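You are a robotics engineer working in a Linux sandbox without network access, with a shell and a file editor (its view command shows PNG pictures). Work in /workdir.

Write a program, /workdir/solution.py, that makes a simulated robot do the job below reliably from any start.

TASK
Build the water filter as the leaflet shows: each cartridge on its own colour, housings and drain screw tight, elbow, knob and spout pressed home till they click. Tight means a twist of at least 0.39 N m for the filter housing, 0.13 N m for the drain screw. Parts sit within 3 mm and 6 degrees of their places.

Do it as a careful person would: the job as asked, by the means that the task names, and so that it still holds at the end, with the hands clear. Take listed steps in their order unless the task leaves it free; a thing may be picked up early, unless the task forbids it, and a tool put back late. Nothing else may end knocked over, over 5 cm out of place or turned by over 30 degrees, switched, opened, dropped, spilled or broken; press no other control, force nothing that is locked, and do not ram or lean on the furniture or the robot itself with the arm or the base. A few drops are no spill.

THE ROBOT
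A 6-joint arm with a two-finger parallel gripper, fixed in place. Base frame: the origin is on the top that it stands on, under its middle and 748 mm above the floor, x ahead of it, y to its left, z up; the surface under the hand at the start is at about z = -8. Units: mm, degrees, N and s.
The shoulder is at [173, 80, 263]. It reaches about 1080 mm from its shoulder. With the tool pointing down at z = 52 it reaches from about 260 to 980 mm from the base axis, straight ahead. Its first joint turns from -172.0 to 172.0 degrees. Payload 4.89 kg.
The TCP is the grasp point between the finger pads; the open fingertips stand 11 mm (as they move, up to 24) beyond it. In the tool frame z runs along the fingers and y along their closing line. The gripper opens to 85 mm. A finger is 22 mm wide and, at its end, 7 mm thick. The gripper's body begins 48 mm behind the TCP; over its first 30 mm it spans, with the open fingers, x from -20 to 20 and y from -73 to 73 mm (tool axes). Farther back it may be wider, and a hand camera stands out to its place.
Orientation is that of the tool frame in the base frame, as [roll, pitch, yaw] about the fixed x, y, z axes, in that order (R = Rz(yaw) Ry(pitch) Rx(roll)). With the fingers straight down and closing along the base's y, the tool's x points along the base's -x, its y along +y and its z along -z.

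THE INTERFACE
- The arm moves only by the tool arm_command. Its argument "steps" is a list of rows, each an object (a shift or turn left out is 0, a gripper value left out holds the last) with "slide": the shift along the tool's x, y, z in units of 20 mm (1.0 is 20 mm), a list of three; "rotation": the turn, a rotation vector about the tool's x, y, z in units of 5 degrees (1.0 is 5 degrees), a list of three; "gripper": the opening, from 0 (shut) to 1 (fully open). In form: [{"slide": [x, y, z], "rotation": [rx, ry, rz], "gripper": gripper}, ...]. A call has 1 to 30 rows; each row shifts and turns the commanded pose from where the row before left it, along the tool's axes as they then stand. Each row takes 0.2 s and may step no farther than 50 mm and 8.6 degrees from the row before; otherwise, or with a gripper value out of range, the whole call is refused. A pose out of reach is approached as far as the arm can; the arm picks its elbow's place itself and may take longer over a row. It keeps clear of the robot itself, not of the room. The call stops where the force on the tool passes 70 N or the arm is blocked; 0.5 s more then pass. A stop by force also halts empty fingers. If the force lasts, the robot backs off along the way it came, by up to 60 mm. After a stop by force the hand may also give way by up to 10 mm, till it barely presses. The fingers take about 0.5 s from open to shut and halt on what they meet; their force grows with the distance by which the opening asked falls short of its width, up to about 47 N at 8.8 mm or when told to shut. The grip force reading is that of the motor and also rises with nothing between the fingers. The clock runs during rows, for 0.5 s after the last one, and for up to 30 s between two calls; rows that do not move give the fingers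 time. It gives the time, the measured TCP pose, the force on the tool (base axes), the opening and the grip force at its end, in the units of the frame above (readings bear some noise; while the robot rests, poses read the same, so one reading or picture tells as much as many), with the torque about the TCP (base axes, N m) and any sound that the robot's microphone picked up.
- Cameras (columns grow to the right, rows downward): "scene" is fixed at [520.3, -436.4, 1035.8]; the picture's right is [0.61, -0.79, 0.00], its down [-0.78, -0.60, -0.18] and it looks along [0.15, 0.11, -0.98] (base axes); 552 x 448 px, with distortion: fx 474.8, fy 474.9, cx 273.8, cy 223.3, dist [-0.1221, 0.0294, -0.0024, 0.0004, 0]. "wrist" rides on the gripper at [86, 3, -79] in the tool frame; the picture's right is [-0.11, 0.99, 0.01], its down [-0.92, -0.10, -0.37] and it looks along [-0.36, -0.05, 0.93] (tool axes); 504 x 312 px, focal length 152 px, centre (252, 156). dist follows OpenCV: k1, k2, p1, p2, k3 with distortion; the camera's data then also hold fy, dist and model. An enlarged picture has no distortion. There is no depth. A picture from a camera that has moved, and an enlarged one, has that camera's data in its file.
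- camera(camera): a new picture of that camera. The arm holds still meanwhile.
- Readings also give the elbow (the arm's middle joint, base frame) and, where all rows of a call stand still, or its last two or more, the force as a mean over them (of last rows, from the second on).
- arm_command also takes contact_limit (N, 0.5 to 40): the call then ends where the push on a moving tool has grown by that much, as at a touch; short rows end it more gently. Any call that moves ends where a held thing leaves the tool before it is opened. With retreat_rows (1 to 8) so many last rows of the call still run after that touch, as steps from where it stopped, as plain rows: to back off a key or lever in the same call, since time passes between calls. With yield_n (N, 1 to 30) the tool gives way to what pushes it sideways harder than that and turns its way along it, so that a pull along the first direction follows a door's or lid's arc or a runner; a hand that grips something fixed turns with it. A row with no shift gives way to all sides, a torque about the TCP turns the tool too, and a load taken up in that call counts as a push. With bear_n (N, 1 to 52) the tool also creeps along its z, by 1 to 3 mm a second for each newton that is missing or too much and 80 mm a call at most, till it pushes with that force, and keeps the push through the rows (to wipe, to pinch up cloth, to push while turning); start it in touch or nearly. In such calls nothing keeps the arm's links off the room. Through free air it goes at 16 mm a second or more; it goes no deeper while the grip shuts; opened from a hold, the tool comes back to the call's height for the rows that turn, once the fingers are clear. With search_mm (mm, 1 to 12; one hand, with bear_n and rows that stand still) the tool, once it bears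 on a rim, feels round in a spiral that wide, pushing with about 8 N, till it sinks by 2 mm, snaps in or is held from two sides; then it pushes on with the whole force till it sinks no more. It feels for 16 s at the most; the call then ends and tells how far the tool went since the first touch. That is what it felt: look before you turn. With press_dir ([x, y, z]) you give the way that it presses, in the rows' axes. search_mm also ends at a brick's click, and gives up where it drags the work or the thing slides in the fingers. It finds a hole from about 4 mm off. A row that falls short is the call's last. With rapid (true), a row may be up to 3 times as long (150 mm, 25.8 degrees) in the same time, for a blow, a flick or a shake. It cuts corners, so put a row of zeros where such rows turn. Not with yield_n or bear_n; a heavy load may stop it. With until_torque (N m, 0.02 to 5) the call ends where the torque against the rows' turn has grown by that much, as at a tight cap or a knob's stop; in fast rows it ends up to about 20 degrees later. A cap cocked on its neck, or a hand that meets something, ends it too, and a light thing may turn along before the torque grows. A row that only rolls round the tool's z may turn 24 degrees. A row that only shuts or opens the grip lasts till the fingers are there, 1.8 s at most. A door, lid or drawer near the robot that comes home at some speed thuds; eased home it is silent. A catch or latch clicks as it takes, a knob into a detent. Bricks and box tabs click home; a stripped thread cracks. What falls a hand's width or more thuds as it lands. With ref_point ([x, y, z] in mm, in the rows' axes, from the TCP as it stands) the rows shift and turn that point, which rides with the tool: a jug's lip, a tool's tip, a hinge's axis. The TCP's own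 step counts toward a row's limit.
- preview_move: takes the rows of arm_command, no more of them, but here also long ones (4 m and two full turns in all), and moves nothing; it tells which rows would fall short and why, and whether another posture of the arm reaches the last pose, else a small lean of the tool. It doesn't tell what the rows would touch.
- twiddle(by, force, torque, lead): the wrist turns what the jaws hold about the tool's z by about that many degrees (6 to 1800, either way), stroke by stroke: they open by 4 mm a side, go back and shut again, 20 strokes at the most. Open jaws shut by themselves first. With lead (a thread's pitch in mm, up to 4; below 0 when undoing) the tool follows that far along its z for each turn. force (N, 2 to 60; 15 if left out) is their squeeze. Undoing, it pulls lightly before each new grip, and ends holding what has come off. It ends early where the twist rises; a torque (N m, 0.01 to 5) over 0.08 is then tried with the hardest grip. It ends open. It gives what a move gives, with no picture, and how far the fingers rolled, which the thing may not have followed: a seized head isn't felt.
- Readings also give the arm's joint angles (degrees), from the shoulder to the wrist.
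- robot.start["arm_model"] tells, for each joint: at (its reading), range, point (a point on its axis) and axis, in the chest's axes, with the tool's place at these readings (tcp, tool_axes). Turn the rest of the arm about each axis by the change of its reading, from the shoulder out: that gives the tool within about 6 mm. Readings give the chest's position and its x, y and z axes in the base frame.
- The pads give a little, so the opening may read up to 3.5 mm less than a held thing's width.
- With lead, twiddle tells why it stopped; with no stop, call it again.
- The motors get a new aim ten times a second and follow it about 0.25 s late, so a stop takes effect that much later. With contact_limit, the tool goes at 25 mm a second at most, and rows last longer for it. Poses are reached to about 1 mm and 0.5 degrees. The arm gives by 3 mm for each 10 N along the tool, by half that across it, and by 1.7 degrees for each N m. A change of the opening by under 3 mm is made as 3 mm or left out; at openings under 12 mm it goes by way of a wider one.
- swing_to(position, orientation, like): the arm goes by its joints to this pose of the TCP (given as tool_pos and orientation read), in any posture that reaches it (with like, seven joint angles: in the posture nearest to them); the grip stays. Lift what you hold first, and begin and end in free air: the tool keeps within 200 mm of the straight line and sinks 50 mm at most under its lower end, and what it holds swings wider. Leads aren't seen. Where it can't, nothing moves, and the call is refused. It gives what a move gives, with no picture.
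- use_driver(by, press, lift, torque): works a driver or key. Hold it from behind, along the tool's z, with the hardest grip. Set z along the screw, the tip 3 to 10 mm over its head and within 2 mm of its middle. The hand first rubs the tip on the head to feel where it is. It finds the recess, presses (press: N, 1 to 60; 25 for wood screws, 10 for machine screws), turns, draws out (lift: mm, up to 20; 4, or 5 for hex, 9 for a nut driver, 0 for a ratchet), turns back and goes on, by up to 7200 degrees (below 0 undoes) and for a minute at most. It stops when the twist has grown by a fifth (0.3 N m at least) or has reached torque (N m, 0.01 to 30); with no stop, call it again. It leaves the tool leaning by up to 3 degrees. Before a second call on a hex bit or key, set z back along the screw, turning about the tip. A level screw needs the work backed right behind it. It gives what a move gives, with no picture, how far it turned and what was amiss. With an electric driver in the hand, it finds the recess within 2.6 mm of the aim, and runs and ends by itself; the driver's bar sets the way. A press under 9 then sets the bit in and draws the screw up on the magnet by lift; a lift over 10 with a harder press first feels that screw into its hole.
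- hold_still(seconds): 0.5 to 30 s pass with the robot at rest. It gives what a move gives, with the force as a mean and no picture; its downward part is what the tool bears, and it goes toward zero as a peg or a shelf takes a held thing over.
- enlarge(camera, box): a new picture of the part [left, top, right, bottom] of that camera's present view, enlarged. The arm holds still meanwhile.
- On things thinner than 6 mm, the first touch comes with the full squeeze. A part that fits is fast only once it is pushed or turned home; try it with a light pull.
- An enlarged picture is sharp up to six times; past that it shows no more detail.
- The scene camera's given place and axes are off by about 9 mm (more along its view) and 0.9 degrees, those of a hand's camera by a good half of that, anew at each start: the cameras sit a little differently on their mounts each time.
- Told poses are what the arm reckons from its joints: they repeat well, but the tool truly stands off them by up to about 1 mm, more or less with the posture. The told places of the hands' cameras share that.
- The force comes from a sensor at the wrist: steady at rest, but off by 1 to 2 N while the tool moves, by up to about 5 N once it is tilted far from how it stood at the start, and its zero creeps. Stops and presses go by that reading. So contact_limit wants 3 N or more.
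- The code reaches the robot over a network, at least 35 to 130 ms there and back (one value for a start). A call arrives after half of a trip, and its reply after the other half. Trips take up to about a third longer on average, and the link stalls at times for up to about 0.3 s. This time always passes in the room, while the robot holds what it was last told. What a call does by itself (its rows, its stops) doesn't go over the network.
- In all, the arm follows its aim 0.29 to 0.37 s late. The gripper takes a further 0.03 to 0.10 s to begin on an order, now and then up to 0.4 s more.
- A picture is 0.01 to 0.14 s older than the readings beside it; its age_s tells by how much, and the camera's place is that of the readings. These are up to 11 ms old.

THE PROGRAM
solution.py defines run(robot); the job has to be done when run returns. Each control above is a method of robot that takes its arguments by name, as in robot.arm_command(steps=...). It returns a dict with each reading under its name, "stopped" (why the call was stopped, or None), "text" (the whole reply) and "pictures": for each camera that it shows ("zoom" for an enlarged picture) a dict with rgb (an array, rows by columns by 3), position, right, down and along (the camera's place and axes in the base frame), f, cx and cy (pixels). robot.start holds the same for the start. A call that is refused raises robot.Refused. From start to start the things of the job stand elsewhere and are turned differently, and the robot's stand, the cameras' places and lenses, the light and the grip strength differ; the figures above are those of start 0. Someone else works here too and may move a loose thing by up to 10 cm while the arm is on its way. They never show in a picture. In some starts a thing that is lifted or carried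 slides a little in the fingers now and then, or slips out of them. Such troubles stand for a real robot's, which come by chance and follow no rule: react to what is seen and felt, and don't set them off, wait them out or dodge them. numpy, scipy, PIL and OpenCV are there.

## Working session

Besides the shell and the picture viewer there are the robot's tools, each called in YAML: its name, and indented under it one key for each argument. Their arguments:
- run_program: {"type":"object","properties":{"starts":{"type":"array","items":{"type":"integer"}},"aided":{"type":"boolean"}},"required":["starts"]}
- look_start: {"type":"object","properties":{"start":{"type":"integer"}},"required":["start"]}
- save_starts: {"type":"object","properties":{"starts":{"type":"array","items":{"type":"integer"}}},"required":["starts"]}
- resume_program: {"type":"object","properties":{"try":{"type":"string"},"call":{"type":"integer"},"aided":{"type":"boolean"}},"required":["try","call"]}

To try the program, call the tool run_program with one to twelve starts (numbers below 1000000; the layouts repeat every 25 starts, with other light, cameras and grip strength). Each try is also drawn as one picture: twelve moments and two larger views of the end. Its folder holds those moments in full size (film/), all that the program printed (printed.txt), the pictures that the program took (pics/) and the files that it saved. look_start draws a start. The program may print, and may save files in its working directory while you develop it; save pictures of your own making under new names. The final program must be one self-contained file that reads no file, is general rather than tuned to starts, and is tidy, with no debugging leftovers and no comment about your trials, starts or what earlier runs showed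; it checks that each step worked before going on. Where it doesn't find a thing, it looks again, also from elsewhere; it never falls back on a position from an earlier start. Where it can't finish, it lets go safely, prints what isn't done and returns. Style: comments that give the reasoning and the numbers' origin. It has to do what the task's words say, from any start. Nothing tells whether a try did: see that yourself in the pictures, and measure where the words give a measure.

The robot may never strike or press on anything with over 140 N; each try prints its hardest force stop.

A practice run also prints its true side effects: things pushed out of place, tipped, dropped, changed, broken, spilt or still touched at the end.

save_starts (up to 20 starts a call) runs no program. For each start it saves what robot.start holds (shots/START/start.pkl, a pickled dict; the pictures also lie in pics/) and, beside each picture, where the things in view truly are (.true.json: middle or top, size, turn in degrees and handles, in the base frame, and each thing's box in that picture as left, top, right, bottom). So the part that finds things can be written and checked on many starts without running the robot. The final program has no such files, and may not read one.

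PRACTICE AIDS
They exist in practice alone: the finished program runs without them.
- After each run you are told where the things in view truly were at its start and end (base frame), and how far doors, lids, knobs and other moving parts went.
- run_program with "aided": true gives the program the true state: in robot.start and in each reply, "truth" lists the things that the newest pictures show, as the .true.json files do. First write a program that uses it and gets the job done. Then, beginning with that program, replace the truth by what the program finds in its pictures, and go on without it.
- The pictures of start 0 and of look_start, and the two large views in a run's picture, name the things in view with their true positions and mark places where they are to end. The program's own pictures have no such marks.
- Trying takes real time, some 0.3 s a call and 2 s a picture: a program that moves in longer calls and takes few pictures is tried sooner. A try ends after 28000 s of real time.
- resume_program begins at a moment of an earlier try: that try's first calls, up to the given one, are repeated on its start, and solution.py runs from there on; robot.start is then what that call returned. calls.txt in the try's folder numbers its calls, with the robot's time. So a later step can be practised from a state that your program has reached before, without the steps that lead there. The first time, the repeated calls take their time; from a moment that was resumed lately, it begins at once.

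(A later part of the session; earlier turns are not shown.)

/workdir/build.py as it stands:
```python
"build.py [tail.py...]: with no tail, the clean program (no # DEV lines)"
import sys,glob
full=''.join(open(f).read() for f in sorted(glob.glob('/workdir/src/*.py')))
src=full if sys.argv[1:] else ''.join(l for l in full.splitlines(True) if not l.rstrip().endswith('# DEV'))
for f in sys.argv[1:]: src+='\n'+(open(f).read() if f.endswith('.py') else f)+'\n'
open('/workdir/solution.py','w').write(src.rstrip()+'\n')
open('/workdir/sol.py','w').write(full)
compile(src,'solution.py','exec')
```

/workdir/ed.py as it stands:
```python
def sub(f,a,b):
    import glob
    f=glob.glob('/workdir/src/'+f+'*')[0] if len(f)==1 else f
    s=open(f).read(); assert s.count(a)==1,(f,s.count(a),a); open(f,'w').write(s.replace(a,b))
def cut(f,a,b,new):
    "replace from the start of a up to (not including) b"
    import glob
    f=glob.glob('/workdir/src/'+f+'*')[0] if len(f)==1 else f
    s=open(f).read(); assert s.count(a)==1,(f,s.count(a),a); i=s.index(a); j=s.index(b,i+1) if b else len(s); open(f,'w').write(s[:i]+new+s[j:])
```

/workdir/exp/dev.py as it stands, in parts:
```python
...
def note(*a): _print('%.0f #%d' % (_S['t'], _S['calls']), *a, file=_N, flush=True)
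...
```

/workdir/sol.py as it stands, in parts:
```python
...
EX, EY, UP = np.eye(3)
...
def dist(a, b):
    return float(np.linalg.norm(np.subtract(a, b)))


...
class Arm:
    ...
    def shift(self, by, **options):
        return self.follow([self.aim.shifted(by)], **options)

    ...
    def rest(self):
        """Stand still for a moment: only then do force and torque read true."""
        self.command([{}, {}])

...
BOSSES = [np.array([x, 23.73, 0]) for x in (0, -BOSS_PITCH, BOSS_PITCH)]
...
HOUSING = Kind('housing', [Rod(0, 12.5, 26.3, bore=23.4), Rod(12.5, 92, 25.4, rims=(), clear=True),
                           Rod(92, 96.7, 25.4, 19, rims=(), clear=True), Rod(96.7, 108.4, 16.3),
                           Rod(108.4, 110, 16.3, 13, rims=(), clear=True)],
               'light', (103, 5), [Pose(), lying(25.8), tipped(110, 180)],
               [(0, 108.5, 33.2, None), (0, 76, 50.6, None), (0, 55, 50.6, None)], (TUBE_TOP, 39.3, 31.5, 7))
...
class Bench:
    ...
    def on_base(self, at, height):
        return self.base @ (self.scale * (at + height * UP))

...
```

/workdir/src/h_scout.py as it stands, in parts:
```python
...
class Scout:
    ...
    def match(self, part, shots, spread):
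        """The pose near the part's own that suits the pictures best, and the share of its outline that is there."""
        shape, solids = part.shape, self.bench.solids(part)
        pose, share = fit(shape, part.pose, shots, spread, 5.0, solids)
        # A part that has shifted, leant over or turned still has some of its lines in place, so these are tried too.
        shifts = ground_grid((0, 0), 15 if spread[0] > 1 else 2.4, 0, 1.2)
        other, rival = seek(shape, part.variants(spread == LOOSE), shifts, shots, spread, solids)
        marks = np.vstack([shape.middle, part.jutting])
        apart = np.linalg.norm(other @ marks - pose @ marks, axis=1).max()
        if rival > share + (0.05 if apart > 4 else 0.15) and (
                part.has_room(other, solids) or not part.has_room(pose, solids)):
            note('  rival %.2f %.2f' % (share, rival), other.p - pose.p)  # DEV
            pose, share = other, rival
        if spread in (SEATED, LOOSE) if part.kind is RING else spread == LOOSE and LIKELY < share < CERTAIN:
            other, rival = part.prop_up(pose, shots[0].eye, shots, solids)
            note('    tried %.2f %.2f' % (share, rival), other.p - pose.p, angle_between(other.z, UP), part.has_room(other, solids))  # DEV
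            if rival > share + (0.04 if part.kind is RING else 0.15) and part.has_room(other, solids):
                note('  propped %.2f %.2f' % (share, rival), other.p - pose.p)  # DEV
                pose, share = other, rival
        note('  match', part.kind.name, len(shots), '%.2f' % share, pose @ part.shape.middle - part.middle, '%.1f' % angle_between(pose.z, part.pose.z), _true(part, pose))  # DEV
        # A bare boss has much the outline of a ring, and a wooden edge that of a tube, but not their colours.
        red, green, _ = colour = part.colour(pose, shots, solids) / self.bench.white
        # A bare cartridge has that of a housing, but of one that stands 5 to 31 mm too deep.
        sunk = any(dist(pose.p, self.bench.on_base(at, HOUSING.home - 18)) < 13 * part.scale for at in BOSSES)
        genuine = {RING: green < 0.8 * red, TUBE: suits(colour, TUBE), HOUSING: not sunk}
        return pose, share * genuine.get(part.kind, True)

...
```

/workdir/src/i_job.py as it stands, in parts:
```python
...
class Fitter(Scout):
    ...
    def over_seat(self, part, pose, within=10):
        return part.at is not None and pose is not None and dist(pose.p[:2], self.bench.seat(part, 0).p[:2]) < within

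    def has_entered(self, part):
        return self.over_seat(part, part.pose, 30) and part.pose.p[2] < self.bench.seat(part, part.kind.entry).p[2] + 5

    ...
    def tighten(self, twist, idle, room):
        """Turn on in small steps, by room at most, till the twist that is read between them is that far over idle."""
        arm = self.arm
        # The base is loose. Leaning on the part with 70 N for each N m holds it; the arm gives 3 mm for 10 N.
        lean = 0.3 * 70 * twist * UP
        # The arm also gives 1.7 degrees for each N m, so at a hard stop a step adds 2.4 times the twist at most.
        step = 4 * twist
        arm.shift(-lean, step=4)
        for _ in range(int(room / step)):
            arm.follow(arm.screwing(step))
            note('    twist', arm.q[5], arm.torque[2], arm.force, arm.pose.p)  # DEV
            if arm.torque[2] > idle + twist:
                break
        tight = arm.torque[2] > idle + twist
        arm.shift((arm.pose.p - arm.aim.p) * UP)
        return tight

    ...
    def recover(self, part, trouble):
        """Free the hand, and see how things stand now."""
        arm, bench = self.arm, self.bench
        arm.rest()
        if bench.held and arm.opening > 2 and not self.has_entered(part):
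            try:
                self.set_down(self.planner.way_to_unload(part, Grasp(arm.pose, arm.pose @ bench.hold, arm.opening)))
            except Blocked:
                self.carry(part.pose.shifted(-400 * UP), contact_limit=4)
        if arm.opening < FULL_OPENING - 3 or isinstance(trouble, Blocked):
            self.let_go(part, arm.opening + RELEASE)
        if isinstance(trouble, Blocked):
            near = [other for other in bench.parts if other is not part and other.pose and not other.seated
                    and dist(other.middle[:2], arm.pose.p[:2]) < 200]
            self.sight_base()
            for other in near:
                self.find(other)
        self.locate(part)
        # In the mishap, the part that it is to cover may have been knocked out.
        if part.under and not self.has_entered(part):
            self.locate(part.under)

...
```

```bash
cd /workdir && grep -E "proud -(12|5)\." -B5 -A3 runs/0[3-6]*/notes.txt | cut -c1-190 | head -40; sed -n '/^class Arm/,$p' src/b_arm.py | head -150
```

```text
runs/031_start229/notes.txt-7273 #53136   candidate housing 0.40 [ 641.4 -255.6   86.2] 0.9799497549434389
runs/031_start229/notes.txt-7310 #53140   rival 0.28 0.41 [-0.4  0.9  5.9]
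runs/031_start229/notes.txt-7310 #53140     tried 0.41 0.48 [ 0.   0.  -9.6] 4.671197985797748 True
runs/031_start229/notes.txt-7310 #53140   match housing 2 0.41 [ 3.  -9.3  0.3] 9.5 TRUE[-131.4  303.8  -64.5] tilt 90
runs/031_start229/notes.txt-7310 #53140   sits [ -2.6  -4.5 -14.7] lean 5.2 yaw 0.0
runs/031_start229/notes.txt:7310 #53140   proud -5.6
runs/031_start229/notes.txt-7310 #53140 RESULT housing dropped OK 591s TRUE[-136.5  302.7  -79.2] tilt 90
runs/031_start229/notes.txt-7310 #53140 PART 11 housing -76.0
runs/031_start229/notes.txt-7310 #53177   plan az 105 tilt 40 -> az 180 tilt -50 cost 10 16 [ 590.5 -197.8   37.2]
--
runs/031_start235/notes.txt-978 #1771   match housing 2 0.09 [ 1.6 -0.2  1.4] 0.8 TRUE[ 121.8  -68.1 -158.6] tilt 0
runs/031_start235/notes.txt-992 #1780   candidate housing 0.36 [ 602.7 -117.9   78.6] 0.9997221383669983
runs/031_start235/notes.txt-1029 #1784     tried 0.50 0.44 [-0.   0.  -0.4] 2.1623721241505223 True
runs/031_start235/notes.txt-1029 #1784   match housing 2 0.50 [ 0.5 -1.1 -3. ] 1.0 TRUE[ 72.8 -30.   20.4] tilt 0
runs/031_start235/notes.txt-1029 #1784   sits [  1.   -1.3 -21. ] lean 2.1 yaw 0.0
runs/031_start235/notes.txt:1029 #1784   proud -12.9
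runs/031_start235/notes.txt-1029 #1784 RESULT housing dropped OK 91s TRUE[ 73.2 -31.6  -0.6] tilt 0
runs/031_start235/notes.txt-1029 #1784 PART 12 drain screw -38.0
runs/031_start235/notes.txt-1029 #1784   plan az 146 tilt -20 -> az 225 tilt -20 cost 2 5 [ 611.8 -194.    34.7]
class Arm:
    """Moves the robot and keeps its latest readings."""

    def __init__(self, robot):
        self.robot = robot
        self.kinematics, self.previews = Kinematics(robot.start), {}
        self.heard, self.zero, self.zero_torque = '', 0.0, np.zeros(3)
        self.read(robot.start)
        # Rows add up from the commanded pose, which under load is not the measured one.
        self.aim = self.pose

    def read(self, reply):
        self.pose = Pose(reply['tool_pos'],
                         Rotation.from_euler('xyz', reply['orientation'], degrees=True).as_matrix())
        self.q = np.delete(np.array(reply['joint angles'], float), 2)
        self.force = np.array(reply['contact_force'], float)
        self.torque = np.array(reply['wrist_torque'], float)
        self.opening = reply['grip_width']
        self.squeeze = reply['grasp_force']  # DEV
        self.stopped = reply['stopped'] or 'out of reach' in reply['text'] and 'the arm fell short'
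        self.heard += str(reply.get('heard', ''))

    def command(self, rows, **options):
        try:
            self.read(self.robot.arm_command(steps=rows, **options))
        except self.robot.Refused as refusal:
            raise Trouble(f'the move was refused: {refusal}') from refusal

    def gets_along(self, poses):
        """Whether the arm can go through the poses without meeting the robot's body; the robot is asked."""
        way = [self.pose] + poses[::-(len(poses) // 30 + 1)][::-1]
        return 'fall short' not in self.robot.preview_move(steps=list(map(row_between, way, way[1:])))['text']

    def can_reach(self, pose):
        """The same for one pose. It is in doubt only if the arm is turned far round, leans back or is folded up."""
        q = self.kinematics.joints(pose)
        if q is None or abs(q[0]) < 95 and q[1] > -10 and q[2] < 139:
            return q is not None
        posture = tuple(np.round(q / (4, 6, 3, 12, 12, 30)))
        if posture not in self.previews:
            way = [self.kinematics.chain(joints)[1] for joints in np.linspace(self.q, q, 13)]
            self.previews[posture] = self.gets_along(way)
        return self.previews[posture]

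    def unloaded(self):
        """In free air the tool is where it was told to be."""
        self.aim = self.pose

    def trim(self):
        """In free air, before a touch: have the next move make up for the arm's miss, as far as that repeats."""
        self.aim = self.aim.toward(self.pose, 0.6)
        # The force reads off by up to 5 N, according to how the tool is tilted.
        self.zero, self.zero_torque = float(np.clip(self.force[2], -6, 6)), self.torque

    def follow(self, goals, step=40.0, swing=7.0, **options):
        """Go straight from pose to pose, by at most step and swing a row. False if stopped.

        A number among the poses sets the opening.
        """
        rows, way = [], [self.aim]
        for goal in goals:
            start = way[-1]
            if not isinstance(goal, Pose):
                rows.append({'gripper': float(np.clip(goal / FULL_OPENING, 0, 1))})
                way.append(start)
                continue
            count = max(1, int(np.ceil(max(dist(start.p, goal.p) / step, start.angle_to(goal) / swing) - 1e-3)))
            for k in range(count):
                way.append(start.toward(goal, (k + 1) / count))
                rows.append(row_between(*way[-2:]))
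        for first in range(0, len(rows), 30):
            leg = way[first:first + 31]
            self.command(rows[first:first + 30], **options)
            self.aim = leg[-1]
            if self.stopped:
                # A stop leaves the commanded pose on the path, as far along as the tool got.
                fine = [a.toward(b, share) for a, b in zip(leg, leg[1:]) for share in np.linspace(0, 1, 21)]
                self.aim = min(fine, key=lambda at: dist(at.p, self.pose.p) + at.angle_to(self.pose))
                return False
        return True

    def shift(self, by, **options):
        return self.follow([self.aim.shifted(by)], **options)

    def screwing(self, angle, advance=0.0):
        """Poses that roll the tool on by that angle, and advance it along its z."""
        shares = np.linspace(0, 1, 2 + int(abs(angle) / 120))[1:]
        return [self.aim @ Pose(share * advance * UP, turn(share * angle * UP)) for share in shares]

    def grip(self, opening):
        self.follow([opening, self.aim])

    def rest(self):
        """Stand still for a moment: only then do force and torque read true."""
        self.command([{}, {}])

    def bear(self, force):
        """Press straight down. Giving way to the sides keeps the arm's flexing from dragging the base."""
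        force = min(max(force + self.zero, 1), 52)
        self.command([{}] * 4, bear_n=force, press_dir=(-self.pose.R[2]).tolist(), yield_n=2)
        self.unloaded()
```

```bash
cd /workdir && python3 - <<'E'
from ed import *
sub('b',"self.squeeze = reply['grasp_force']  # DEV","self.squeeze = reply['grasp_force']")
sub('h',"""        # A bare cartridge has that of a housing, but of one that stands 5 to 31 mm too deep.
        sunk = any(dist(pose.p, self.bench.on_base(at, HOUSING.home - 18)) < 13 * part.scale for at in BOSSES)
""","""        # A bare cartridge has that of a housing, but of one that stands deeper than its thread lets it.
        homes = [self.bench.on_base(at, HOUSING.home) for at in BOSSES]
        sunk = any(dist(pose.p[:2], home[:2]) < 15 and pose.p[2] < home[2] - 3.5 for home in homes)
""")
E
python3 build.py && python3 exp/lint.py; python3 build.py exp/dev.py; grep -n "def has_entered" -B4 -A3 src/i_job.py
```

```text
unused in red_scores {'_solids'}
unused def run
never read {'_'} undefined set()
attrs never read set()
long [] trailing [] 2542
234-
235-    def over_seat(self, part, pose, within=10):
236-        return part.at is not None and pose is not None and dist(pose.p[:2], self.bench.seat(part, 0).p[:2]) < within
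237-
238:    def has_entered(self, part):
239-        return self.over_seat(part, part.pose, 30) and part.pose.p[2] < self.bench.seat(part, part.kind.entry).p[2] + 5
240-
241-    def locate(self, part):
```

run_program:
  starts: [300,303,301]
  aided: true

```text
start 300: the program ran to its end; ended at 1282 s after 890 calls; force stops 0; side effects: none; picture: runs/061_start300/film.png
truly, at the start (base frame, mm): filter base middle [732.0, -354.0, 17.0], turned -43.0 degrees; seal ring middle [530.0, -347.0, 7.0], turned 141.0 degrees; core tube middle [856.0, -679.0, 52.0], turned -34.0 degrees; sediment cartridge middle [529.0, -32.0, 40.0], turned -97.0 degrees; seal ring middle [577.0, -432.0, 7.0], turned 115.0 degrees; core tube middle [900.0, -621.0, 52.0], turned 95.0 degrees; carbon cartridge middle [466.0, -232.0, 40.0], turned 50.0 degrees; seal ring middle [634.0, -506.0, 7.0], turned 124.0 degrees; core tube middle [945.0, -563.0, 52.0], turned -8.0 degrees; resin cartridge middle [671.0, -160.0, 40.0], turned -80.0 degrees; filter housing middle [594.0, -202.0, 22.0], turned -141.0 degrees; filter housing middle [360.0, -251.0, 21.0], turned -91.0 degrees; filter housing middle [807.0, -218.0, 22.0], turned 110.0 degrees; inlet elbow middle [661.0, -585.0, 0.0], turned 107.0 degrees; drain screw middle [491.0, -467.0, 5.0], turned -41.0 degrees; flow knob middle [593.0, -673.0, 7.0], turned 101.0 degrees
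truly, at the end (base frame, mm): filter base middle [750.0, -329.0, 17.0], turned -77.0 degrees; seal ring middle [756.0, -236.0, 26.0], turned 135.0 degrees; sediment cartridge middle [756.0, -235.0, 84.0], turned -131.0 degrees; seal ring middle [795.0, -409.0, 26.0], turned 99.0 degrees; carbon cartridge middle [776.0, -322.0, 84.0], turned 41.0 degrees; seal ring middle [776.0, -322.0, 26.0], turned 173.0 degrees; resin cartridge middle [796.0, -409.0, 84.0], turned -113.0 degrees; filter housing middle [756.0, -236.0, 93.0], turned -109.0 degrees; filter housing middle [776.0, -322.0, 93.0], turned -114.0 degrees; filter housing middle [796.0, -409.0, 93.0], turned -47.0 degrees; inlet elbow middle [676.0, -217.0, 44.0], turned -76.0 degrees; drain screw middle [694.0, -296.0, 38.0], turned -144.0 degrees; flow knob middle [714.0, -382.0, 40.0], turned -167.0 degrees; filter spout middle [706.0, -459.0, 99.0], turned -77.0 degrees; pinion gear middle [356.0, -140.0, 1.0], turned -96.0 degrees
seal ring: held like this, it leaves the hand no room
drain screw: it has slipped out of the jaws
spout: held like this, it leaves the hand no room
The water filter is built.

start 303: the program ran to its end; ended at 1452 s after 1258 calls; force stops 0; side effects: none; picture: runs/061_start303/film.png
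truly, at the start (base frame, mm): filter base middle [689.0, -191.0, 23.0], turned 125.0 degrees; seal ring middle [476.0, -231.0, 12.0], turned 140.0 degrees; core tube middle [687.0, -531.0, 58.0], turned -8.0 degrees; sediment cartridge middle [440.0, -337.0, 46.0], turned -135.0 degrees; seal ring middle [522.0, -311.0, 12.0], turned -49.0 degrees; core tube middle [750.0, -491.0, 58.0], turned 141.0 degrees; carbon cartridge middle [560.0, 8.0, 46.0], turned -53.0 degrees; seal ring middle [567.0, -384.0, 12.0], turned -63.0 degrees; core tube middle [813.0, -452.0, 58.0], turned -99.0 degrees; resin cartridge middle [587.0, 64.0, 46.0], turned 154.0 degrees; filter housing middle [333.0, -313.0, 27.0], turned -4.0 degrees; filter housing middle [418.0, -120.0, 27.0], turned -51.0 degrees; filter housing middle [453.0, 90.0, 27.0], turned -30.0 degrees; inlet elbow middle [899.0, -516.0, 6.0], turned 58.0 degrees; drain screw middle [510.0, -438.0, 11.0], turned -41.0 degrees; flow knob middle [844.0, -521.0, 13.0], turned 141.0 degrees
truly, at the end (base frame, mm): filter base middle [687.0, -193.0, 23.0], turned 124.0 degrees; seal ring middle [715.0, -284.0, 32.0], turned 171.0 degrees; sediment cartridge middle [715.0, -282.0, 90.0], turned -113.0 degrees; seal ring middle [615.0, -134.0, 32.0], turned -143.0 degrees; carbon cartridge middle [664.0, -209.0, 90.0], turned -104.0 degrees; seal ring middle [664.0, -208.0, 32.0], turned -33.0 degrees; resin cartridge middle [614.0, -134.0, 90.0], turned 130.0 degrees; filter housing middle [614.0, -134.0, 100.0], turned -154.0 degrees; filter housing middle [665.0, -209.0, 100.0], turned 173.0 degrees; filter housing middle [715.0, -283.0, 100.0], turned -156.0 degrees; inlet elbow middle [798.0, -271.0, 50.0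], turned 126.0 degrees; drain screw middle [752.0, -204.0, 44.0], turned -48.0 degrees; flow knob middle [702.0, -129.0, 46.0], turned 34.0 degrees; filter spout middle [681.0, -55.0, 106.0], turned 124.0 degrees
seal ring: it is nowhere to be seen
housing: something is in the way
The water filter is built.

start 301: the program ran to its end; ended at 1316 s after 993 calls; force stops 0; side effects: none; picture: runs/061_start301/film.png
truly, at the start (base frame, mm): filter base middle [727.0, -233.0, 25.0], turned -44.0 degrees; seal ring middle [534.0, -253.0, 15.0], turned 120.0 degrees; core tube middle [827.0, -532.0, 61.0], turned -65.0 degrees; sediment cartridge middle [451.0, 22.0, 49.0], turned 61.0 degrees; seal ring middle [598.0, -321.0, 15.0], turned 107.0 degrees; core tube middle [877.0, -476.0, 61.0], turned -152.0 degrees; carbon cartridge middle [542.0, 60.0, 49.0], turned -47.0 degrees; seal ring middle [665.0, -386.0, 15.0], turned -46.0 degrees; core tube middle [927.0, -420.0, 61.0], turned 54.0 degrees; resin cartridge middle [616.0, 18.0, 49.0], turned 133.0 degrees; filter housing middle [352.0, -96.0, 30.0], turned -23.0 degrees; filter housing middle [400.0, -209.0, 30.0], turned -136.0 degrees; filter housing middle [505.0, -107.0, 30.0], turned 121.0 degrees; inlet elbow middle [721.0, -550.0, 8.0], turned 27.0 degrees; drain screw middle [590.0, -468.0, 13.0], turned 108.0 degrees; flow knob middle [521.0, -503.0, 15.0], turned -67.0 degrees
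truly, at the end (base frame, mm): filter base middle [728.0, -233.0, 25.0], turned -45.0 degrees; seal ring middle [683.0, -149.0, 34.0], turned 129.0 degrees; sediment cartridge middle [683.0, -148.0, 94.0], turned 43.0 degrees; seal ring middle [812.0, -277.0, 34.0], turned 127.0 degrees; carbon cartridge middle [748.0, -213.0, 94.0], turned -71.0 degrees; seal ring middle [747.0, -212.0, 34.0], turned -29.0 degrees; resin cartridge middle [811.0, -277.0, 94.0], turned 111.0 degrees; filter housing middle [747.0, -213.0, 103.0], turned -96.0 degrees; filter housing middle [682.0, -149.0, 103.0], turned -111.0 degrees; filter housing middle [812.0, -277.0, 103.0], turned -39.0 degrees; inlet elbow middle [603.0, -177.0, 53.0], turned -46.0 degrees; drain screw middle [661.0, -235.0, 47.0], turned 108.0 degrees; flow knob middle [726.0, -299.0, 49.0], turned 46.0 degrees; filter spout middle [762.0, -369.0, 109.0], turned -45.0 degrees; seal rest middle [595.0, -318.0, 6.0], turned -44.0 degrees
housing: it doesn't come up
spout: it doesn't come up
The water filter is built.
```

```bash
cd /workdir; awk '/PART 9/,/PART 12/' runs/061_start300/notes.txt | grep -E "PART|base|turned|twist|stroke|STOP" | cut -c1-150
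```

```text
416 #379 PART 9 housing 76.0
441 #396   base 0.59 [ 0.2 -0.8 -0. ] 0.21 [ 732.7 -357.2   -7.5]
456 #406   stroke 330
467 #412   base 0.65 [ 1.2  0.  -0. ] 0.31 [ 733.6 -357.4   -7.5]
478 #417   turned 330 [ 0.5 -1.4  6.2] [-2.4 -1.5  0.7] 0.04 39.5 16.1 False
490 #419   turned 660 [ 0.7 -1.3  3.7] [-1.4 -1.4  0.4] 0.03 39.5 15.8 False
511 #424   turned 974 [ 1.2 -1.   1.2] [-0.3  0.4  1.2] -0.41 39.2 15.4 stopped in row 5: the torque grew by the
518 #427     twist -164.6 0.46 [-2.7  1.2 18.6] [ 818.2 -398.9  171.1]
519 #428     twist -162.1 0.36 [ 0.5  1.5 18.1] [ 819.2 -398.7  171.1]
520 #429     twist -160.4 0.38 [ 3.4  0.6 16.4] [ 819.3 -398.7  171.1]
521 #430     twist -158.0 0.38 [ 1.   1.2 18.1] [ 819.3 -398.4  171.1]
522 #431     twist -156.1 0.22 [ 1.8  2.1 16.6] [ 819.6 -398.3  171.1]
523 #432     twist -154.2 0.37 [ 1.9  0.9 16. ] [ 819.6 -398.4  171.1]
524 #433     twist -151.8 0.33 [ 1.4  1.1 18.3] [ 819.4 -398.4  170.8]
524 #434     twist -150.2 0.45 [ 0.4  2.  18.1] [ 819.2 -398.9  170.9]
526 #435     twist -148.3 0.3 [ 1.6  0.4 18.3] [ 819.  -398.7  170.9]
526 #436     twist -146.1 0.33 [ 1.3  1.4 19.6] [ 819.1 -398.8  170.9]
527 #437     twist -144.2 0.27 [ 2.5  0.4 16.6] [ 819.  -398.7  170.9]
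528 #438     twist -142.4 0.61 [ 0.3  1.7 15.7] [ 818.9 -398.8  170.9]
533 #442 PART 10 housing 0.0
533 #445   base 0.22 [-1.5 -4.5  0. ] 2.43 [ 732.  -361.9   -7.5]
540 #455   base sought 0.68 [21.6 28.  -0. ] 22.08 [ 755.2 -329.3   -7.5]
573 #478   base 0.72 [-0.2 -0.2  0. ] 0.23 [ 755.  -329.5   -7.5]
588 #489   stroke 330
596 #493   base 0.62 [ 2.1 -1.1 -0. ] 0.65 [ 756.9 -330.7   -7.5]
607 #498   turned 331 [ 2.7 -2.2  7.1] [ 3.4 -1.8  0.6] 0.03 39.5 15.8 False
619 #500   turned 660 [ 3.  -1.5  3.9] [0.7 0.  0.5] -0.05 39.5 16.4 False
641 #505   turned 975 [ 3.1 -1.5  2.5] [ 1.4 -0.4  1. ] -0.07 39.5 15.6 stopped in row 5: the torque grew by the
649 #508     twist -163.3 0.12 [-5.4  3.6 22. ] [ 783.1 -319.3  172.4]
650 #509     twist -161.7 0.28 [-4.5  3.9 21. ] [ 783.5 -319.3  172.6]
650 #510     twist -160.1 0.64 [-2.8  1.4 20.7] [ 783.5 -319.3  172.6]
654 #514 PART 11 housing -76.0
654 #516   base 0.63 [ 0.2  2.  -0. ] 5.44 [ 757.1 -328.7   -7.5]
691 #538   base 0.64 [-0.4 -0.1  0. ] 0.06 [ 756.6 -328.8   -7.5]
706 #548   stroke 330
715 #553   base 0.63 [ 1.5 -1.7 -0. ] 0.48 [ 758.1 -330.5   -7.5]
728 #558   turned 330 [ 2.7 -1.6  6.4] [1.  0.1 0.7] -0.05 39.5 16.2 False
739 #560   turned 660 [ 3.  -1.7  5.7] [3.8 2.3 3. ] 0.01 39.5 16.3 False
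761 #565   turned 974 [ 2.3 -0.8  2.2] [-2.3  1.2  2.4] -0.12 39.5 16.2 stopped in row 5: the torque grew by the
769 #568     twist -163.8 0.18 [-5.6  2.6 22.9] [ 758.2 -236.8  172.6]
770 #569     twist -162.3 0.42 [-5.2  2.3 23.5] [ 758.3 -236.8  172.6]
771 #570     twist -160.6 0.52 [-3.7  1.4 24.4] [ 759.  -236.5  172.6]
775 #574 PART 12 drain screw -38.0
```

```bash
cd /workdir && grep -B14 -A12 "PRINT seal ring" runs/061_start303/notes.txt | cut -c1-150; echo ======; grep -B6 -A8 "PRINT housing" runs/061_start303/notes.txt | cut -c1-150; echo ======;  grep -B7 -A6 "doesn't come" runs/061_start301/notes.txt | cut -c1-190
```

```text
137 #126   gripped 6.0 6.2 [ 0.  -0.2  0.1] 47.3
137 #127   match seal ring 1 0.93 [ 0.3 -0.5  0. ] 0.5 TRUE[ 0.4  0.1 -0.6] tilt 1
139 #128   weight 1.3 0.07
143 #131   in hand 0.93 0.93 aside 0.1 [ 0.   0.1 -0.2] [0.1 0.1 0. ] TRUE[ 0.3 -0.  -0.1] tilt 0 TRUE[ 0.3 -0.1 -0.3] tilt 0
143 #132   base 0.73 [-0. -0.  0.] 0.19 [ 689.  -191.5   -2.6]
143 #133   guide 0.80 [0.1 0.1 0. ]
146 #136   over [-0.2  0.2  1.4] 0.3
147 #137   down [-0.3  0.3 -0.9] [ 0.5 -0.4 -0.2] stopped in row 3: the force on the tool 
151 #140     tried 0.48 0.17 [-5.4 -5.9 -8.3] 42.918344583426354 False
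151 #140   match seal ring 1 0.48 [ 0.2 -1.   3. ] 1.7 TRUE[-20.2 -32.8  87.4] tilt 0
151 #141   base 0.76 [-0.   0.3 -0. ] 0.15 [ 689.1 -191.1   -2.6]
155 #147   rival 0.45 0.75 [2.8 0.2 4.3]
155 #147     tried 0.75 0.23 [  2.3   0.4 -12.3] 40.84829135307203 False
155 #147   match seal ring 2 0.75 [ 3.5 -0.8 -1.2] 10.9 TRUE[ 47.7 -72.1   1.6] tilt 0
191 #203 PRINT seal ring: it is nowhere to be seen
213 #205     tried 0.59 0.11 [ 7.8 -7.6 -6. ] 30.437965051679182 False
213 #205   match seal ring 1 0.59 [ 0.2 -0.3  3.5] 0.6 TRUE[ 51.  -72.7  -3.1] tilt 0
213 #206   base 0.81 [-0.2 -0.4  0. ] 0.12 [ 688.9 -191.5   -2.6]
220 #212     tried 0.36 0.28 [  0.2   5.2 -12.7] 40.76999808618594 False
220 #212   match seal ring 2 0.36 [ 0.2  0.1 -1.2] 4.1 TRUE[ 51.1 -72.8   1.6] tilt 0
222 #214     HEARD thud
229 #223   candidate seal ring 0.83 [ 739.8 -101.7   29.9] 0.9967236110182119
241 #229     tried 0.94 0.94 [0. 0. 0.] 4.465410723254327 True
241 #229   match seal ring 2 0.94 [0.  0.3 0.4] 0.3 TRUE[ 0.2  0.3 -0.3] tilt 176
241 #229   sits [ -44.6 -121.2  -20.7] lean 4.5 yaw 0.0
241 #229   plan az 210 tilt 0 -> az 150 tilt -4 cost 1 7 [ 614.7 -133.3   48.3]
250 #232   match seal ring 1 0.97 [-0.4 -0.2  0.1] 0.1 TRUE[ 0.6  0.5 -0.4] tilt 176
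======
567 #475   match black cartridge 1 0.76 [-1.1 -0.4 -0.6] 0.6 TRUE[ 0.3 -0.2 -0.2] tilt 0
567 #475   sits [ 0.3  1.2 -0.6] lean 0.6 yaw 0.0
567 #475   sits [ 0.3  1.2 -0.6] lean 0.6 yaw 0.0
567 #475   proud -0.6
567 #475   plan az 129 tilt 40 -> az 150 tilt -50 cost 10 13 [ 666.8 -208.4   44. ]
577 #481   match housing 1 0.56 [-0.3 -0.3  0.1] 0.2 TRUE[ 0.7  0.7 -0.9] tilt 90
582 #483 PRINT housing: something is in the way
586 #487   base 0.55 [ 0.4 -0.6  0. ] 0.15 [ 690.2 -193.    -2.6]
593 #495   match housing 2 0.57 [-0.2  0.5 -0.9] 0.3 TRUE[0.6 0.2 0.2] tilt 90
600 #505   match housing 2 0.01 [ 1.8 -2.5  0.1] 4.4 TRUE[-64.1 -48.8  -1. ] tilt 90
609 #519   candidate housing 0.52 [ 354.7 -172.4   27.7] 0.0026914932009108393
616 #527   match housing 2 0.64 [ 0.2  0.3 -0.1] 0.6 TRUE[ 0.2  0.  -0.7] tilt 90
616 #527   sits [208.2 235.7 -81.4] lean 90.4 yaw 0.0
616 #528   hidden black cartridge
616 #529   base 0.00 [  0. -14.   0.] 9.00 [ 690.2 -207.    -2.6]
======
355 #393   proud 0.5
355 #427   plan az 121 tilt -30 -> az 75 tilt 60 cost 11 15 [ 811.9 -277.1   47. ]
364 #431   match housing 1 0.52 [-1.   1.4  0.3] 0.2 TRUE[ 0.9 -0.3 -1. ] tilt 90
372 #435   gripped 60.8 60.7 [-2.   0.8  3.4] 64.9
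372 #436   match housing 1 0.61 [-0.1 -0.6 -0.4] 0.5 TRUE[-0.   0.2 -0.6] tilt 90
373 #437   weight -0.8 0.16
373 #437   lift [0.1 0.  0. ] [-0.7  0.1  0.9] stopped in row 1: the force on the tool changed by as much as was asked; the commanded pose now lies on the row's line, as far along as the too
375 #438 PRINT housing: it doesn't come up
386 #451   match housing 2 0.65 [ 0.3 -1.  -0. ] 0.7 TRUE[-0.3  0.8 -0.5] tilt 90
386 #451   sits [-338.1  -94.5  -82.5] lean 90.1 yaw 0.0
386 #452   hidden orange cartridge
386 #453   base 0.74 [-0.4  0.3  0. ] 0.28 [ 726.5 -233.3   -0.1]
392 #459   match orange cartridge 2 0.75 [-0.  -0.5 -0.1] 1.5 TRUE[-0.7 -0.1 -0.3] tilt 0
392 #459   sits [ 0.3 -0.4 -0.1] lean 1.5 yaw 0.0
--
1174 #901 PART 15 spout 100.0
1174 #901   plan az 184 tilt -20 -> az 45 tilt -24 cost 4 11 [ 779.6 -351.7   35.4]
1179 #905   match spout 1 0.74 [ 0.4  0.2 -0. ] 0.1 
1187 #909   gripped 10.4 10.2 [-1.  -0.5  0.6] 65.6
1187 #911   match spout 1 0.68 [ 0.2 -0.1 -0.2] 0.8 
1190 #913   weight 2.4 0.14
1192 #914   lift [0.4 0.  0.1] [-0.6 -0.7  0. ] False
1193 #915 PRINT spout: it doesn't come up
1202 #926   rival 0.31 0.56 [-2.5  0.1  2.1]
1202 #926     tried 0.56 0.60 [ 0.5 -0.  -0.2] 5.025083880647134 True
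1202 #926   match spout 2 0.56 [ 6.4 -0.3 -2.4] 5.9 
1218 #939   candidate spout 0.63 [ 974.8 -334.2   81.1] 0.9964382425707131
1252 #945   match spout 2 0.71 [0.2 0.5 0. ] 0.2 
1252 #945   sits [-174.3  126.2  -30.6] lean 4.7 yaw 138.3
```

```bash
cd /workdir && python3 - <<'E'
from ed import *
sub('i',"""        # The base is loose. Leaning on the part with 70 N for each N m holds it; the arm gives 3 mm for 10 N.
        lean = 0.3 * 70 * twist * UP
        # The arm also gives 1.7 degrees for each N m, so at a hard stop a step adds 2.4 times the twist at most.
        step = 4 * twist
        arm.shift(-lean, step=4)
        for _ in range(int(room / step)):
""","""        # The base is loose. Leaning on the part with 70 N for each N m holds it; the arm gives 3 mm for 10 N,
        # and more where it reaches far.
        for _ in range(3):
            missing = 70 * twist - arm.force[2]
            if missing > 3:
                arm.shift(-0.3 * missing * UP, step=4)
                note('    lean', arm.force, arm.pose.p)  # DEV
        # The arm also gives 1.7 degrees for each N m, so at a hard stop a step adds 2.4 times the twist at most.
        step = 4 * twist
        for _ in range(int(room / step)):
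""")
sub('i',"""        arm.rest()
        if bench.held and arm.opening > 2""","""        arm.rest()
        by_seat = self.over_seat(part, arm.pose, 120)
        if bench.held and arm.opening > 2""")
sub('i',"if part.under and not self.has_entered(part):","if by_seat and part.under and not self.has_entered(part):")
E
python3 build.py && python3 exp/lint.py; python3 build.py exp/dev.py
```

```text
unused in red_scores {'_solids'}
unused def run
never read {'_'} undefined set()
attrs never read set()
long [] trailing [] 2546
```

run_program:
  starts: [300,274]
  aided: true

```text
start 300: the program ran to its end; ended at 1158 s after 783 calls; force stops 0; side effects: none; picture: runs/062_start300/film.png
truly, at the start (base frame, mm): filter base middle [732.0, -354.0, 17.0], turned -43.0 degrees; seal ring middle [530.0, -347.0, 7.0], turned 141.0 degrees; core tube middle [856.0, -679.0, 52.0], turned -34.0 degrees; sediment cartridge middle [529.0, -32.0, 40.0], turned -97.0 degrees; seal ring middle [577.0, -432.0, 7.0], turned 115.0 degrees; core tube middle [900.0, -621.0, 52.0], turned 95.0 degrees; carbon cartridge middle [466.0, -232.0, 40.0], turned 50.0 degrees; seal ring middle [634.0, -506.0, 7.0], turned 124.0 degrees; core tube middle [945.0, -563.0, 52.0], turned -8.0 degrees; resin cartridge middle [671.0, -160.0, 40.0], turned -80.0 degrees; filter housing middle [594.0, -202.0, 22.0], turned -141.0 degrees; filter housing middle [360.0, -251.0, 21.0], turned -91.0 degrees; filter housing middle [807.0, -218.0, 22.0], turned 110.0 degrees; inlet elbow middle [661.0, -585.0, 0.0], turned 107.0 degrees; drain screw middle [491.0, -467.0, 5.0], turned -41.0 degrees; flow knob middle [593.0, -673.0, 7.0], turned 101.0 degrees
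truly, at the end (base frame, mm): filter base middle [735.0, -358.0, 17.0], turned -49.0 degrees; seal ring middle [697.0, -273.0, 26.0], turned 168.0 degrees; sediment cartridge middle [696.0, -272.0, 84.0], turned -116.0 degrees; seal ring middle [813.0, -407.0, 26.0], turned 124.0 degrees; carbon cartridge middle [755.0, -339.0, 84.0], turned 55.0 degrees; seal ring middle [755.0, -340.0, 26.0], turned 145.0 degrees; resin cartridge middle [814.0, -406.0, 84.0], turned -91.0 degrees; filter housing middle [697.0, -273.0, 93.0], turned -106.0 degrees; filter housing middle [755.0, -340.0, 93.0], turned -89.0 degrees; filter housing middle [814.0, -406.0, 93.0], turned -18.0 degrees; inlet elbow middle [617.0, -295.0, 44.0], turned -48.0 degrees; drain screw middle [670.0, -355.0, 38.0], turned 2.0 degrees; flow knob middle [729.0, -422.0, 40.0], turned -139.0 degrees; filter spout middle [759.0, -493.0, 99.0], turned -49.0 degrees; pinion gear middle [356.0, -140.0, 1.0], turned -96.0 degrees
The water filter is built.

start 274: the program ran to its end; ended at 1315 s after 973 calls; force stops 0; side effects: none; picture: runs/062_start274/film.png
truly, at the start (base frame, mm): filter base middle [672.0, -302.0, 22.0], turned -54.0 degrees; seal ring middle [490.0, -330.0, 14.0], turned 128.0 degrees; core tube middle [797.0, -616.0, 57.0], turned -144.0 degrees; sediment cartridge middle [671.0, -89.0, 45.0], turned -123.0 degrees; seal ring middle [557.0, -390.0, 14.0], turned -36.0 degrees; core tube middle [844.0, -561.0, 57.0], turned 154.0 degrees; carbon cartridge middle [604.0, 5.0, 45.0], turned -33.0 degrees; seal ring middle [619.0, -458.0, 14.0], turned 141.0 degrees; core tube middle [890.0, -506.0, 57.0], turned -92.0 degrees; resin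 cartridge middle [422.0, 39.0, 45.0], turned -104.0 degrees; filter housing middle [308.0, -299.0, 27.0], turned -171.0 degrees; filter housing middle [414.0, -158.0, 27.0], turned -30.0 degrees; filter housing middle [568.0, -137.0, 27.0], turned 24.0 degrees; inlet elbow middle [557.0, -505.0, 6.0], turned -55.0 degrees; drain screw middle [525.0, -448.0, 11.0], turned 41.0 degrees; flow knob middle [672.0, -598.0, 13.0], turned 61.0 degrees
truly, at the end (base frame, mm): filter base middle [671.0, -300.0, 22.0], turned -64.0 degrees; sediment cartridge middle [656.0, -209.0, 88.0], turned -142.0 degrees; seal ring middle [734.0, -366.0, 31.0], turned -28.0 degrees; carbon cartridge middle [695.0, -288.0, 88.0], turned -54.0 degrees; seal ring middle [695.0, -288.0, 31.0], turned 147.0 degrees; resin cartridge middle [733.0, -366.0, 88.0], turned -137.0 degrees; filter housing middle [696.0, -288.0, 98.0], turned 159.0 degrees; filter housing middle [734.0, -367.0, 98.0], turned 171.0 degrees; filter housing middle [657.0, -209.0, 98.0], turned 159.0 degrees; inlet elbow middle [576.0, -210.0, 49.0], turned -63.0 degrees; drain screw middle [611.0, -281.0, 43.0], turned 74.0 degrees; flow knob middle [649.0, -359.0, 45.0], turned 163.0 degrees; filter spout middle [659.0, -434.0, 103.0], turned -64.0 degrees; seal rest middle [558.0, -396.0, 5.0], turned -44.0 degrees
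The water filter is built.
```

```bash
cd /workdir && for r in 300 274; do awk '/PART 9/,/PART 13/' runs/062_start$r/notes.txt | grep -E "PART|  lean|torque grew|twist|STOP|HEARD" | cut -c1-100; done
```

```text
368 #333 PART 9 housing 76.0
463 #378   turned 974 [1.7 0.7 1.3] [0.7 1.5 1.2] -0.18 39.2 15.6 stopped in row 5: the torque grew 
470 #380     lean [-4.1  2.4 18.4] [ 816.6 -397.1  171.1]
471 #381     lean [-6.   3.9 27. ] [ 816.6 -397.1  171.1]
472 #382     lean [-7.3  5.4 32.1] [ 816.6 -397.1  171.1]
473 #383     twist -164.0 0.32 [-6.6  5.6 30.8] [ 816.7 -397.2  171.1]
474 #384     twist -162.5 0.56 [-5.2  4.  31.9] [ 817.4 -397.2  171.3]
478 #388 PART 10 housing 0.0
578 #438   turned 973 [ 0.3 -0.7  2. ] [0.5 0.3 0.5] -0.32 39.2 15.8 stopped in row 4: the torque gr
585 #440     lean [-5.1  2.9 20.6] [ 755.4 -334.   172.5]
586 #441     lean [-7.1  4.9 27.9] [ 755.4 -333.9  172.5]
587 #442     lean [-8.8  5.8 34.2] [ 755.4 -333.9  172.5]
588 #443     twist -164.7 0.8 [-2.9  4.6 31.1] [ 756.  -334.2  172.7]
592 #447 PART 11 housing -76.0
696 #492   turned 973 [ 0.6 -2.1  1.8] [-1.7 -0.4  0.7] -0.11 39.5 15.9 stopped in row 5: the torque
703 #494     lean [-4.4  3.7 20.8] [ 695.3 -272.4  171.6]
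704 #495     lean [-6.6  5.1 29.6] [ 695.3 -272.4  171.6]
705 #496     lean [-8.9  6.1 35.3] [ 695.4 -272.4  171.6]
706 #497     twist -164.0 0.22 [-7.4  5.2 34.2] [ 695.4 -272.4  171.6]
707 #498     twist -161.5 0.05 [-5.5  6.4 33.1] [ 696.6 -272.3  171. ]
708 #499     twist -159.7 0.1 [-4.4  5.2 33.4] [ 696.6 -272.3  171. ]
708 #500     twist -158.0 0.22 [-4.5  4.6 34. ] [ 696.6 -272.3  171. ]
709 #501     twist -156.5 0.7 [-3.5  4.6 33.1] [ 696.7 -272.3  171. ]
714 #505 PART 12 drain screw -38.0
935 #616   turned 1838 [-0.6 -1.   1.1] [0.9 0.  0.3] -0.12 23.5 17.8 stopped in row 3: the torque g
938 #618     lean [-2.2  2.4 11.7] [ 670.6 -356.7   66.3]
939 #619     lean [-3.2  3.1 15.8] [ 670.6 -356.7   66.3]
940 #620     twist -104.5 0.08 [-3.5  3.6 16. ] [ 670.6 -356.7   66.3]
941 #621     twist -103.2 0.08 [-3.5  3.8 16. ] [ 670.6 -356.7   66.3]
942 #622     twist -102.3 0.08 [-3.3  3.5 16.2] [ 670.6 -356.7   66.3]
943 #623     twist -101.3 0.09 [-3.3  3.  15.7] [ 670.6 -356.7   66.3]
944 #624     twist -100.3 0.08 [-3.4  4.1 16.1] [ 670.6 -356.7   66.3]
945 #625     twist -99.5 0.18 [-3.7  3.5 15.5] [ 670.6 -356.8   66.2]
946 #626     twist -99.4 0.69 [-3.6  3.2 15.3] [ 670.6 -356.7   66.2]
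950 #630 PART 13 elbow -100.0
382 #426 PART 9 housing 76.0
486 #472   turned 1125 [0.5 0.5 0. ] [0.6 1.4 1.5] -0.27 38.5 17.5 stopped in row 29: the torque gre
492 #474     lean [-5.8  3.5 20.3] [ 744.7 -357.1  173.2]
493 #475     lean [-7.4  4.8 28.4] [ 744.9 -357.2  173.2]
494 #476     lean [-8.3  5.6 32.1] [ 745.1 -357.3  173.2]
496 #477     twist -165.0 0.56 [-4.7  5.  33.7] [ 746.1 -358.   173. ]
500 #481 PART 10 housing 0.0
626 #570   turned 1067 [ 0.9 -0.9  0.7] [-0.9  0.6  0.8] -0.07 38.5 16.7 stopped in row 18: the torq
631 #572     lean [-6.2  5.  22.1] [ 699.3 -284.3  173.8]
632 #573     lean [-8.4  6.2 30.7] [ 699.3 -284.3  173.8]
633 #574     lean [-8.9  6.9 32.4] [ 699.3 -284.3  173.8]
634 #575     twist -163.9 0.16 [-8.3  5.9 31.7] [ 699.4 -284.3  173.8]
635 #576     twist -162.4 0.27 [-8.4  5.6 32. ] [ 700.2 -284.5  173.5]
636 #577     twist -160.9 0.54 [-5.9  4.4 31.6] [ 700.1 -284.5  173.5]
641 #581 PART 11 housing -76.0
747 #628   turned 1068 [ 2.7 -1.4  0.3] [-0.2  0.9  1. ] -0.06 38.8 18.2 stopped in row 18: the torq
752 #630     lean [-6.   4.6 23. ] [ 656.8 -210.7  173.2]
753 #631     lean [-8.5  6.1 30.2] [ 656.8 -210.7  173.2]
754 #632     lean [-9.4  6.5 34.2] [ 656.9 -210.8  173.2]
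755 #633     twist -164.3 0.34 [-5.5  5.4 33.4] [ 657.  -210.8  173.1]
756 #634     twist -162.6 0.39 [-6.8  5.5 32.9] [ 656.9 -210.8  173. ]
757 #635     twist -161.0 0.63 [-4.9  4.7 31.2] [ 657.1 -210.9  172.8]
762 #639 PART 12 drain screw -38.0
1068 #784   turned 2564 [ 1.5  0.8 -0.3] [-0.6  1.5  0.8] -0.09 23.4 17.8 stopped in row 3: the torq
1072 #786     lean [-4.   3.7 12.9] [ 612.3 -281.7   69.8]
1073 #787     lean [-4.7  4.5 15.9] [ 612.3 -281.7   69.8]
1074 #788     twist -89.8 0.14 [-5.3  4.3 15.2] [ 612.3 -281.7   69.8]
1075 #789     twist -88.8 0.13 [-5.1  4.6 15.4] [ 612.3 -281.7   69.8]
1076 #790     twist -87.7 0.13 [-4.6  4.3 15.6] [ 612.4 -281.7   69.8]
1077 #791     twist -86.6 0.15 [-4.5  4.2 15.3] [ 612.4 -281.7   69.8]
1078 #792     twist -85.6 0.15 [-5.2  4.5 15.1] [ 612.4 -281.7   69.8]
1079 #793     twist -84.7 0.15 [-5.   4.4 15. ] [ 612.4 -281.7   69.8]
1080 #794     twist -83.6 0.17 [-5.1  4.5 15.6] [ 612.4 -281.7   69.8]
1081 #795     twist -82.6 0.19 [-4.7  4.3 15.7] [ 612.4 -281.7   69.8]
1082 #796     twist -81.4 0.2 [-3.9  4.6 15.7] [ 612.4 -281.7   69.8]
1083 #797     twist -80.4 0.2 [-3.9  4.5 15.5] [ 612.4 -281.7   69.8]
1084 #798     twist -79.5 0.2 [-4.1  4.6 15.7] [ 612.4 -281.7   69.8]
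1085 #799     twist -78.6 0.2 [-4.4  5.  15. ] [ 612.4 -281.7   69.8]
1086 #800     twist -77.3 0.19 [-4.6  4.3 15.1] [ 612.4 -281.7   69.8]
1087 #801     twist -76.3 0.19 [-4.3  4.6 15.5] [ 612.4 -281.7   69.8]
1088 #802     twist -75.5 0.22 [-5.2  4.8 15.2] [ 612.5 -281.7   69.7]
1089 #803     twist -74.7 0.42 [-4.9  4.5 15.1] [ 612.5 -281.7   69.7]
1094 #807 PART 13 elbow -100.0
```

```bash
cd /workdir && grep -h HEARD runs/*/notes.txt | awk '{$1="";$2="";print}' | sort | uniq -c | sort -rn | head -8; for f in runs/0[3-6]*/notes.txt; do awk '/PART 12/,/PART 13/' $f | grep twist | tail -1 | awk '{printf "%s ", $5}'; done; echo; python3 build.py && python3 exp/lint.py; cp solution.py tmp/clean_063.py
```

```text
    144   HEARD snap
     64   HEARD thud
      3   HEARD thud, thud
      1   HEARD thud, thud, thud
0.49 0.93 0.39 0.55 0.66 0.57 0.33 0.47 0.36 0.37 0.54 0.52 0.58 0.28 0.33 0.68 0.32 0.66 0.38 0.57 1.07 0.27 0.41 1.04 0.28 0.78 0.31 0.33 0.6 0.41 0.29 0.81 0.43 0.42 0.69 
unused in red_scores {'_solids'}
unused def run
never read {'_'} undefined set()
attrs never read set()
long [] trailing [] 2546
```

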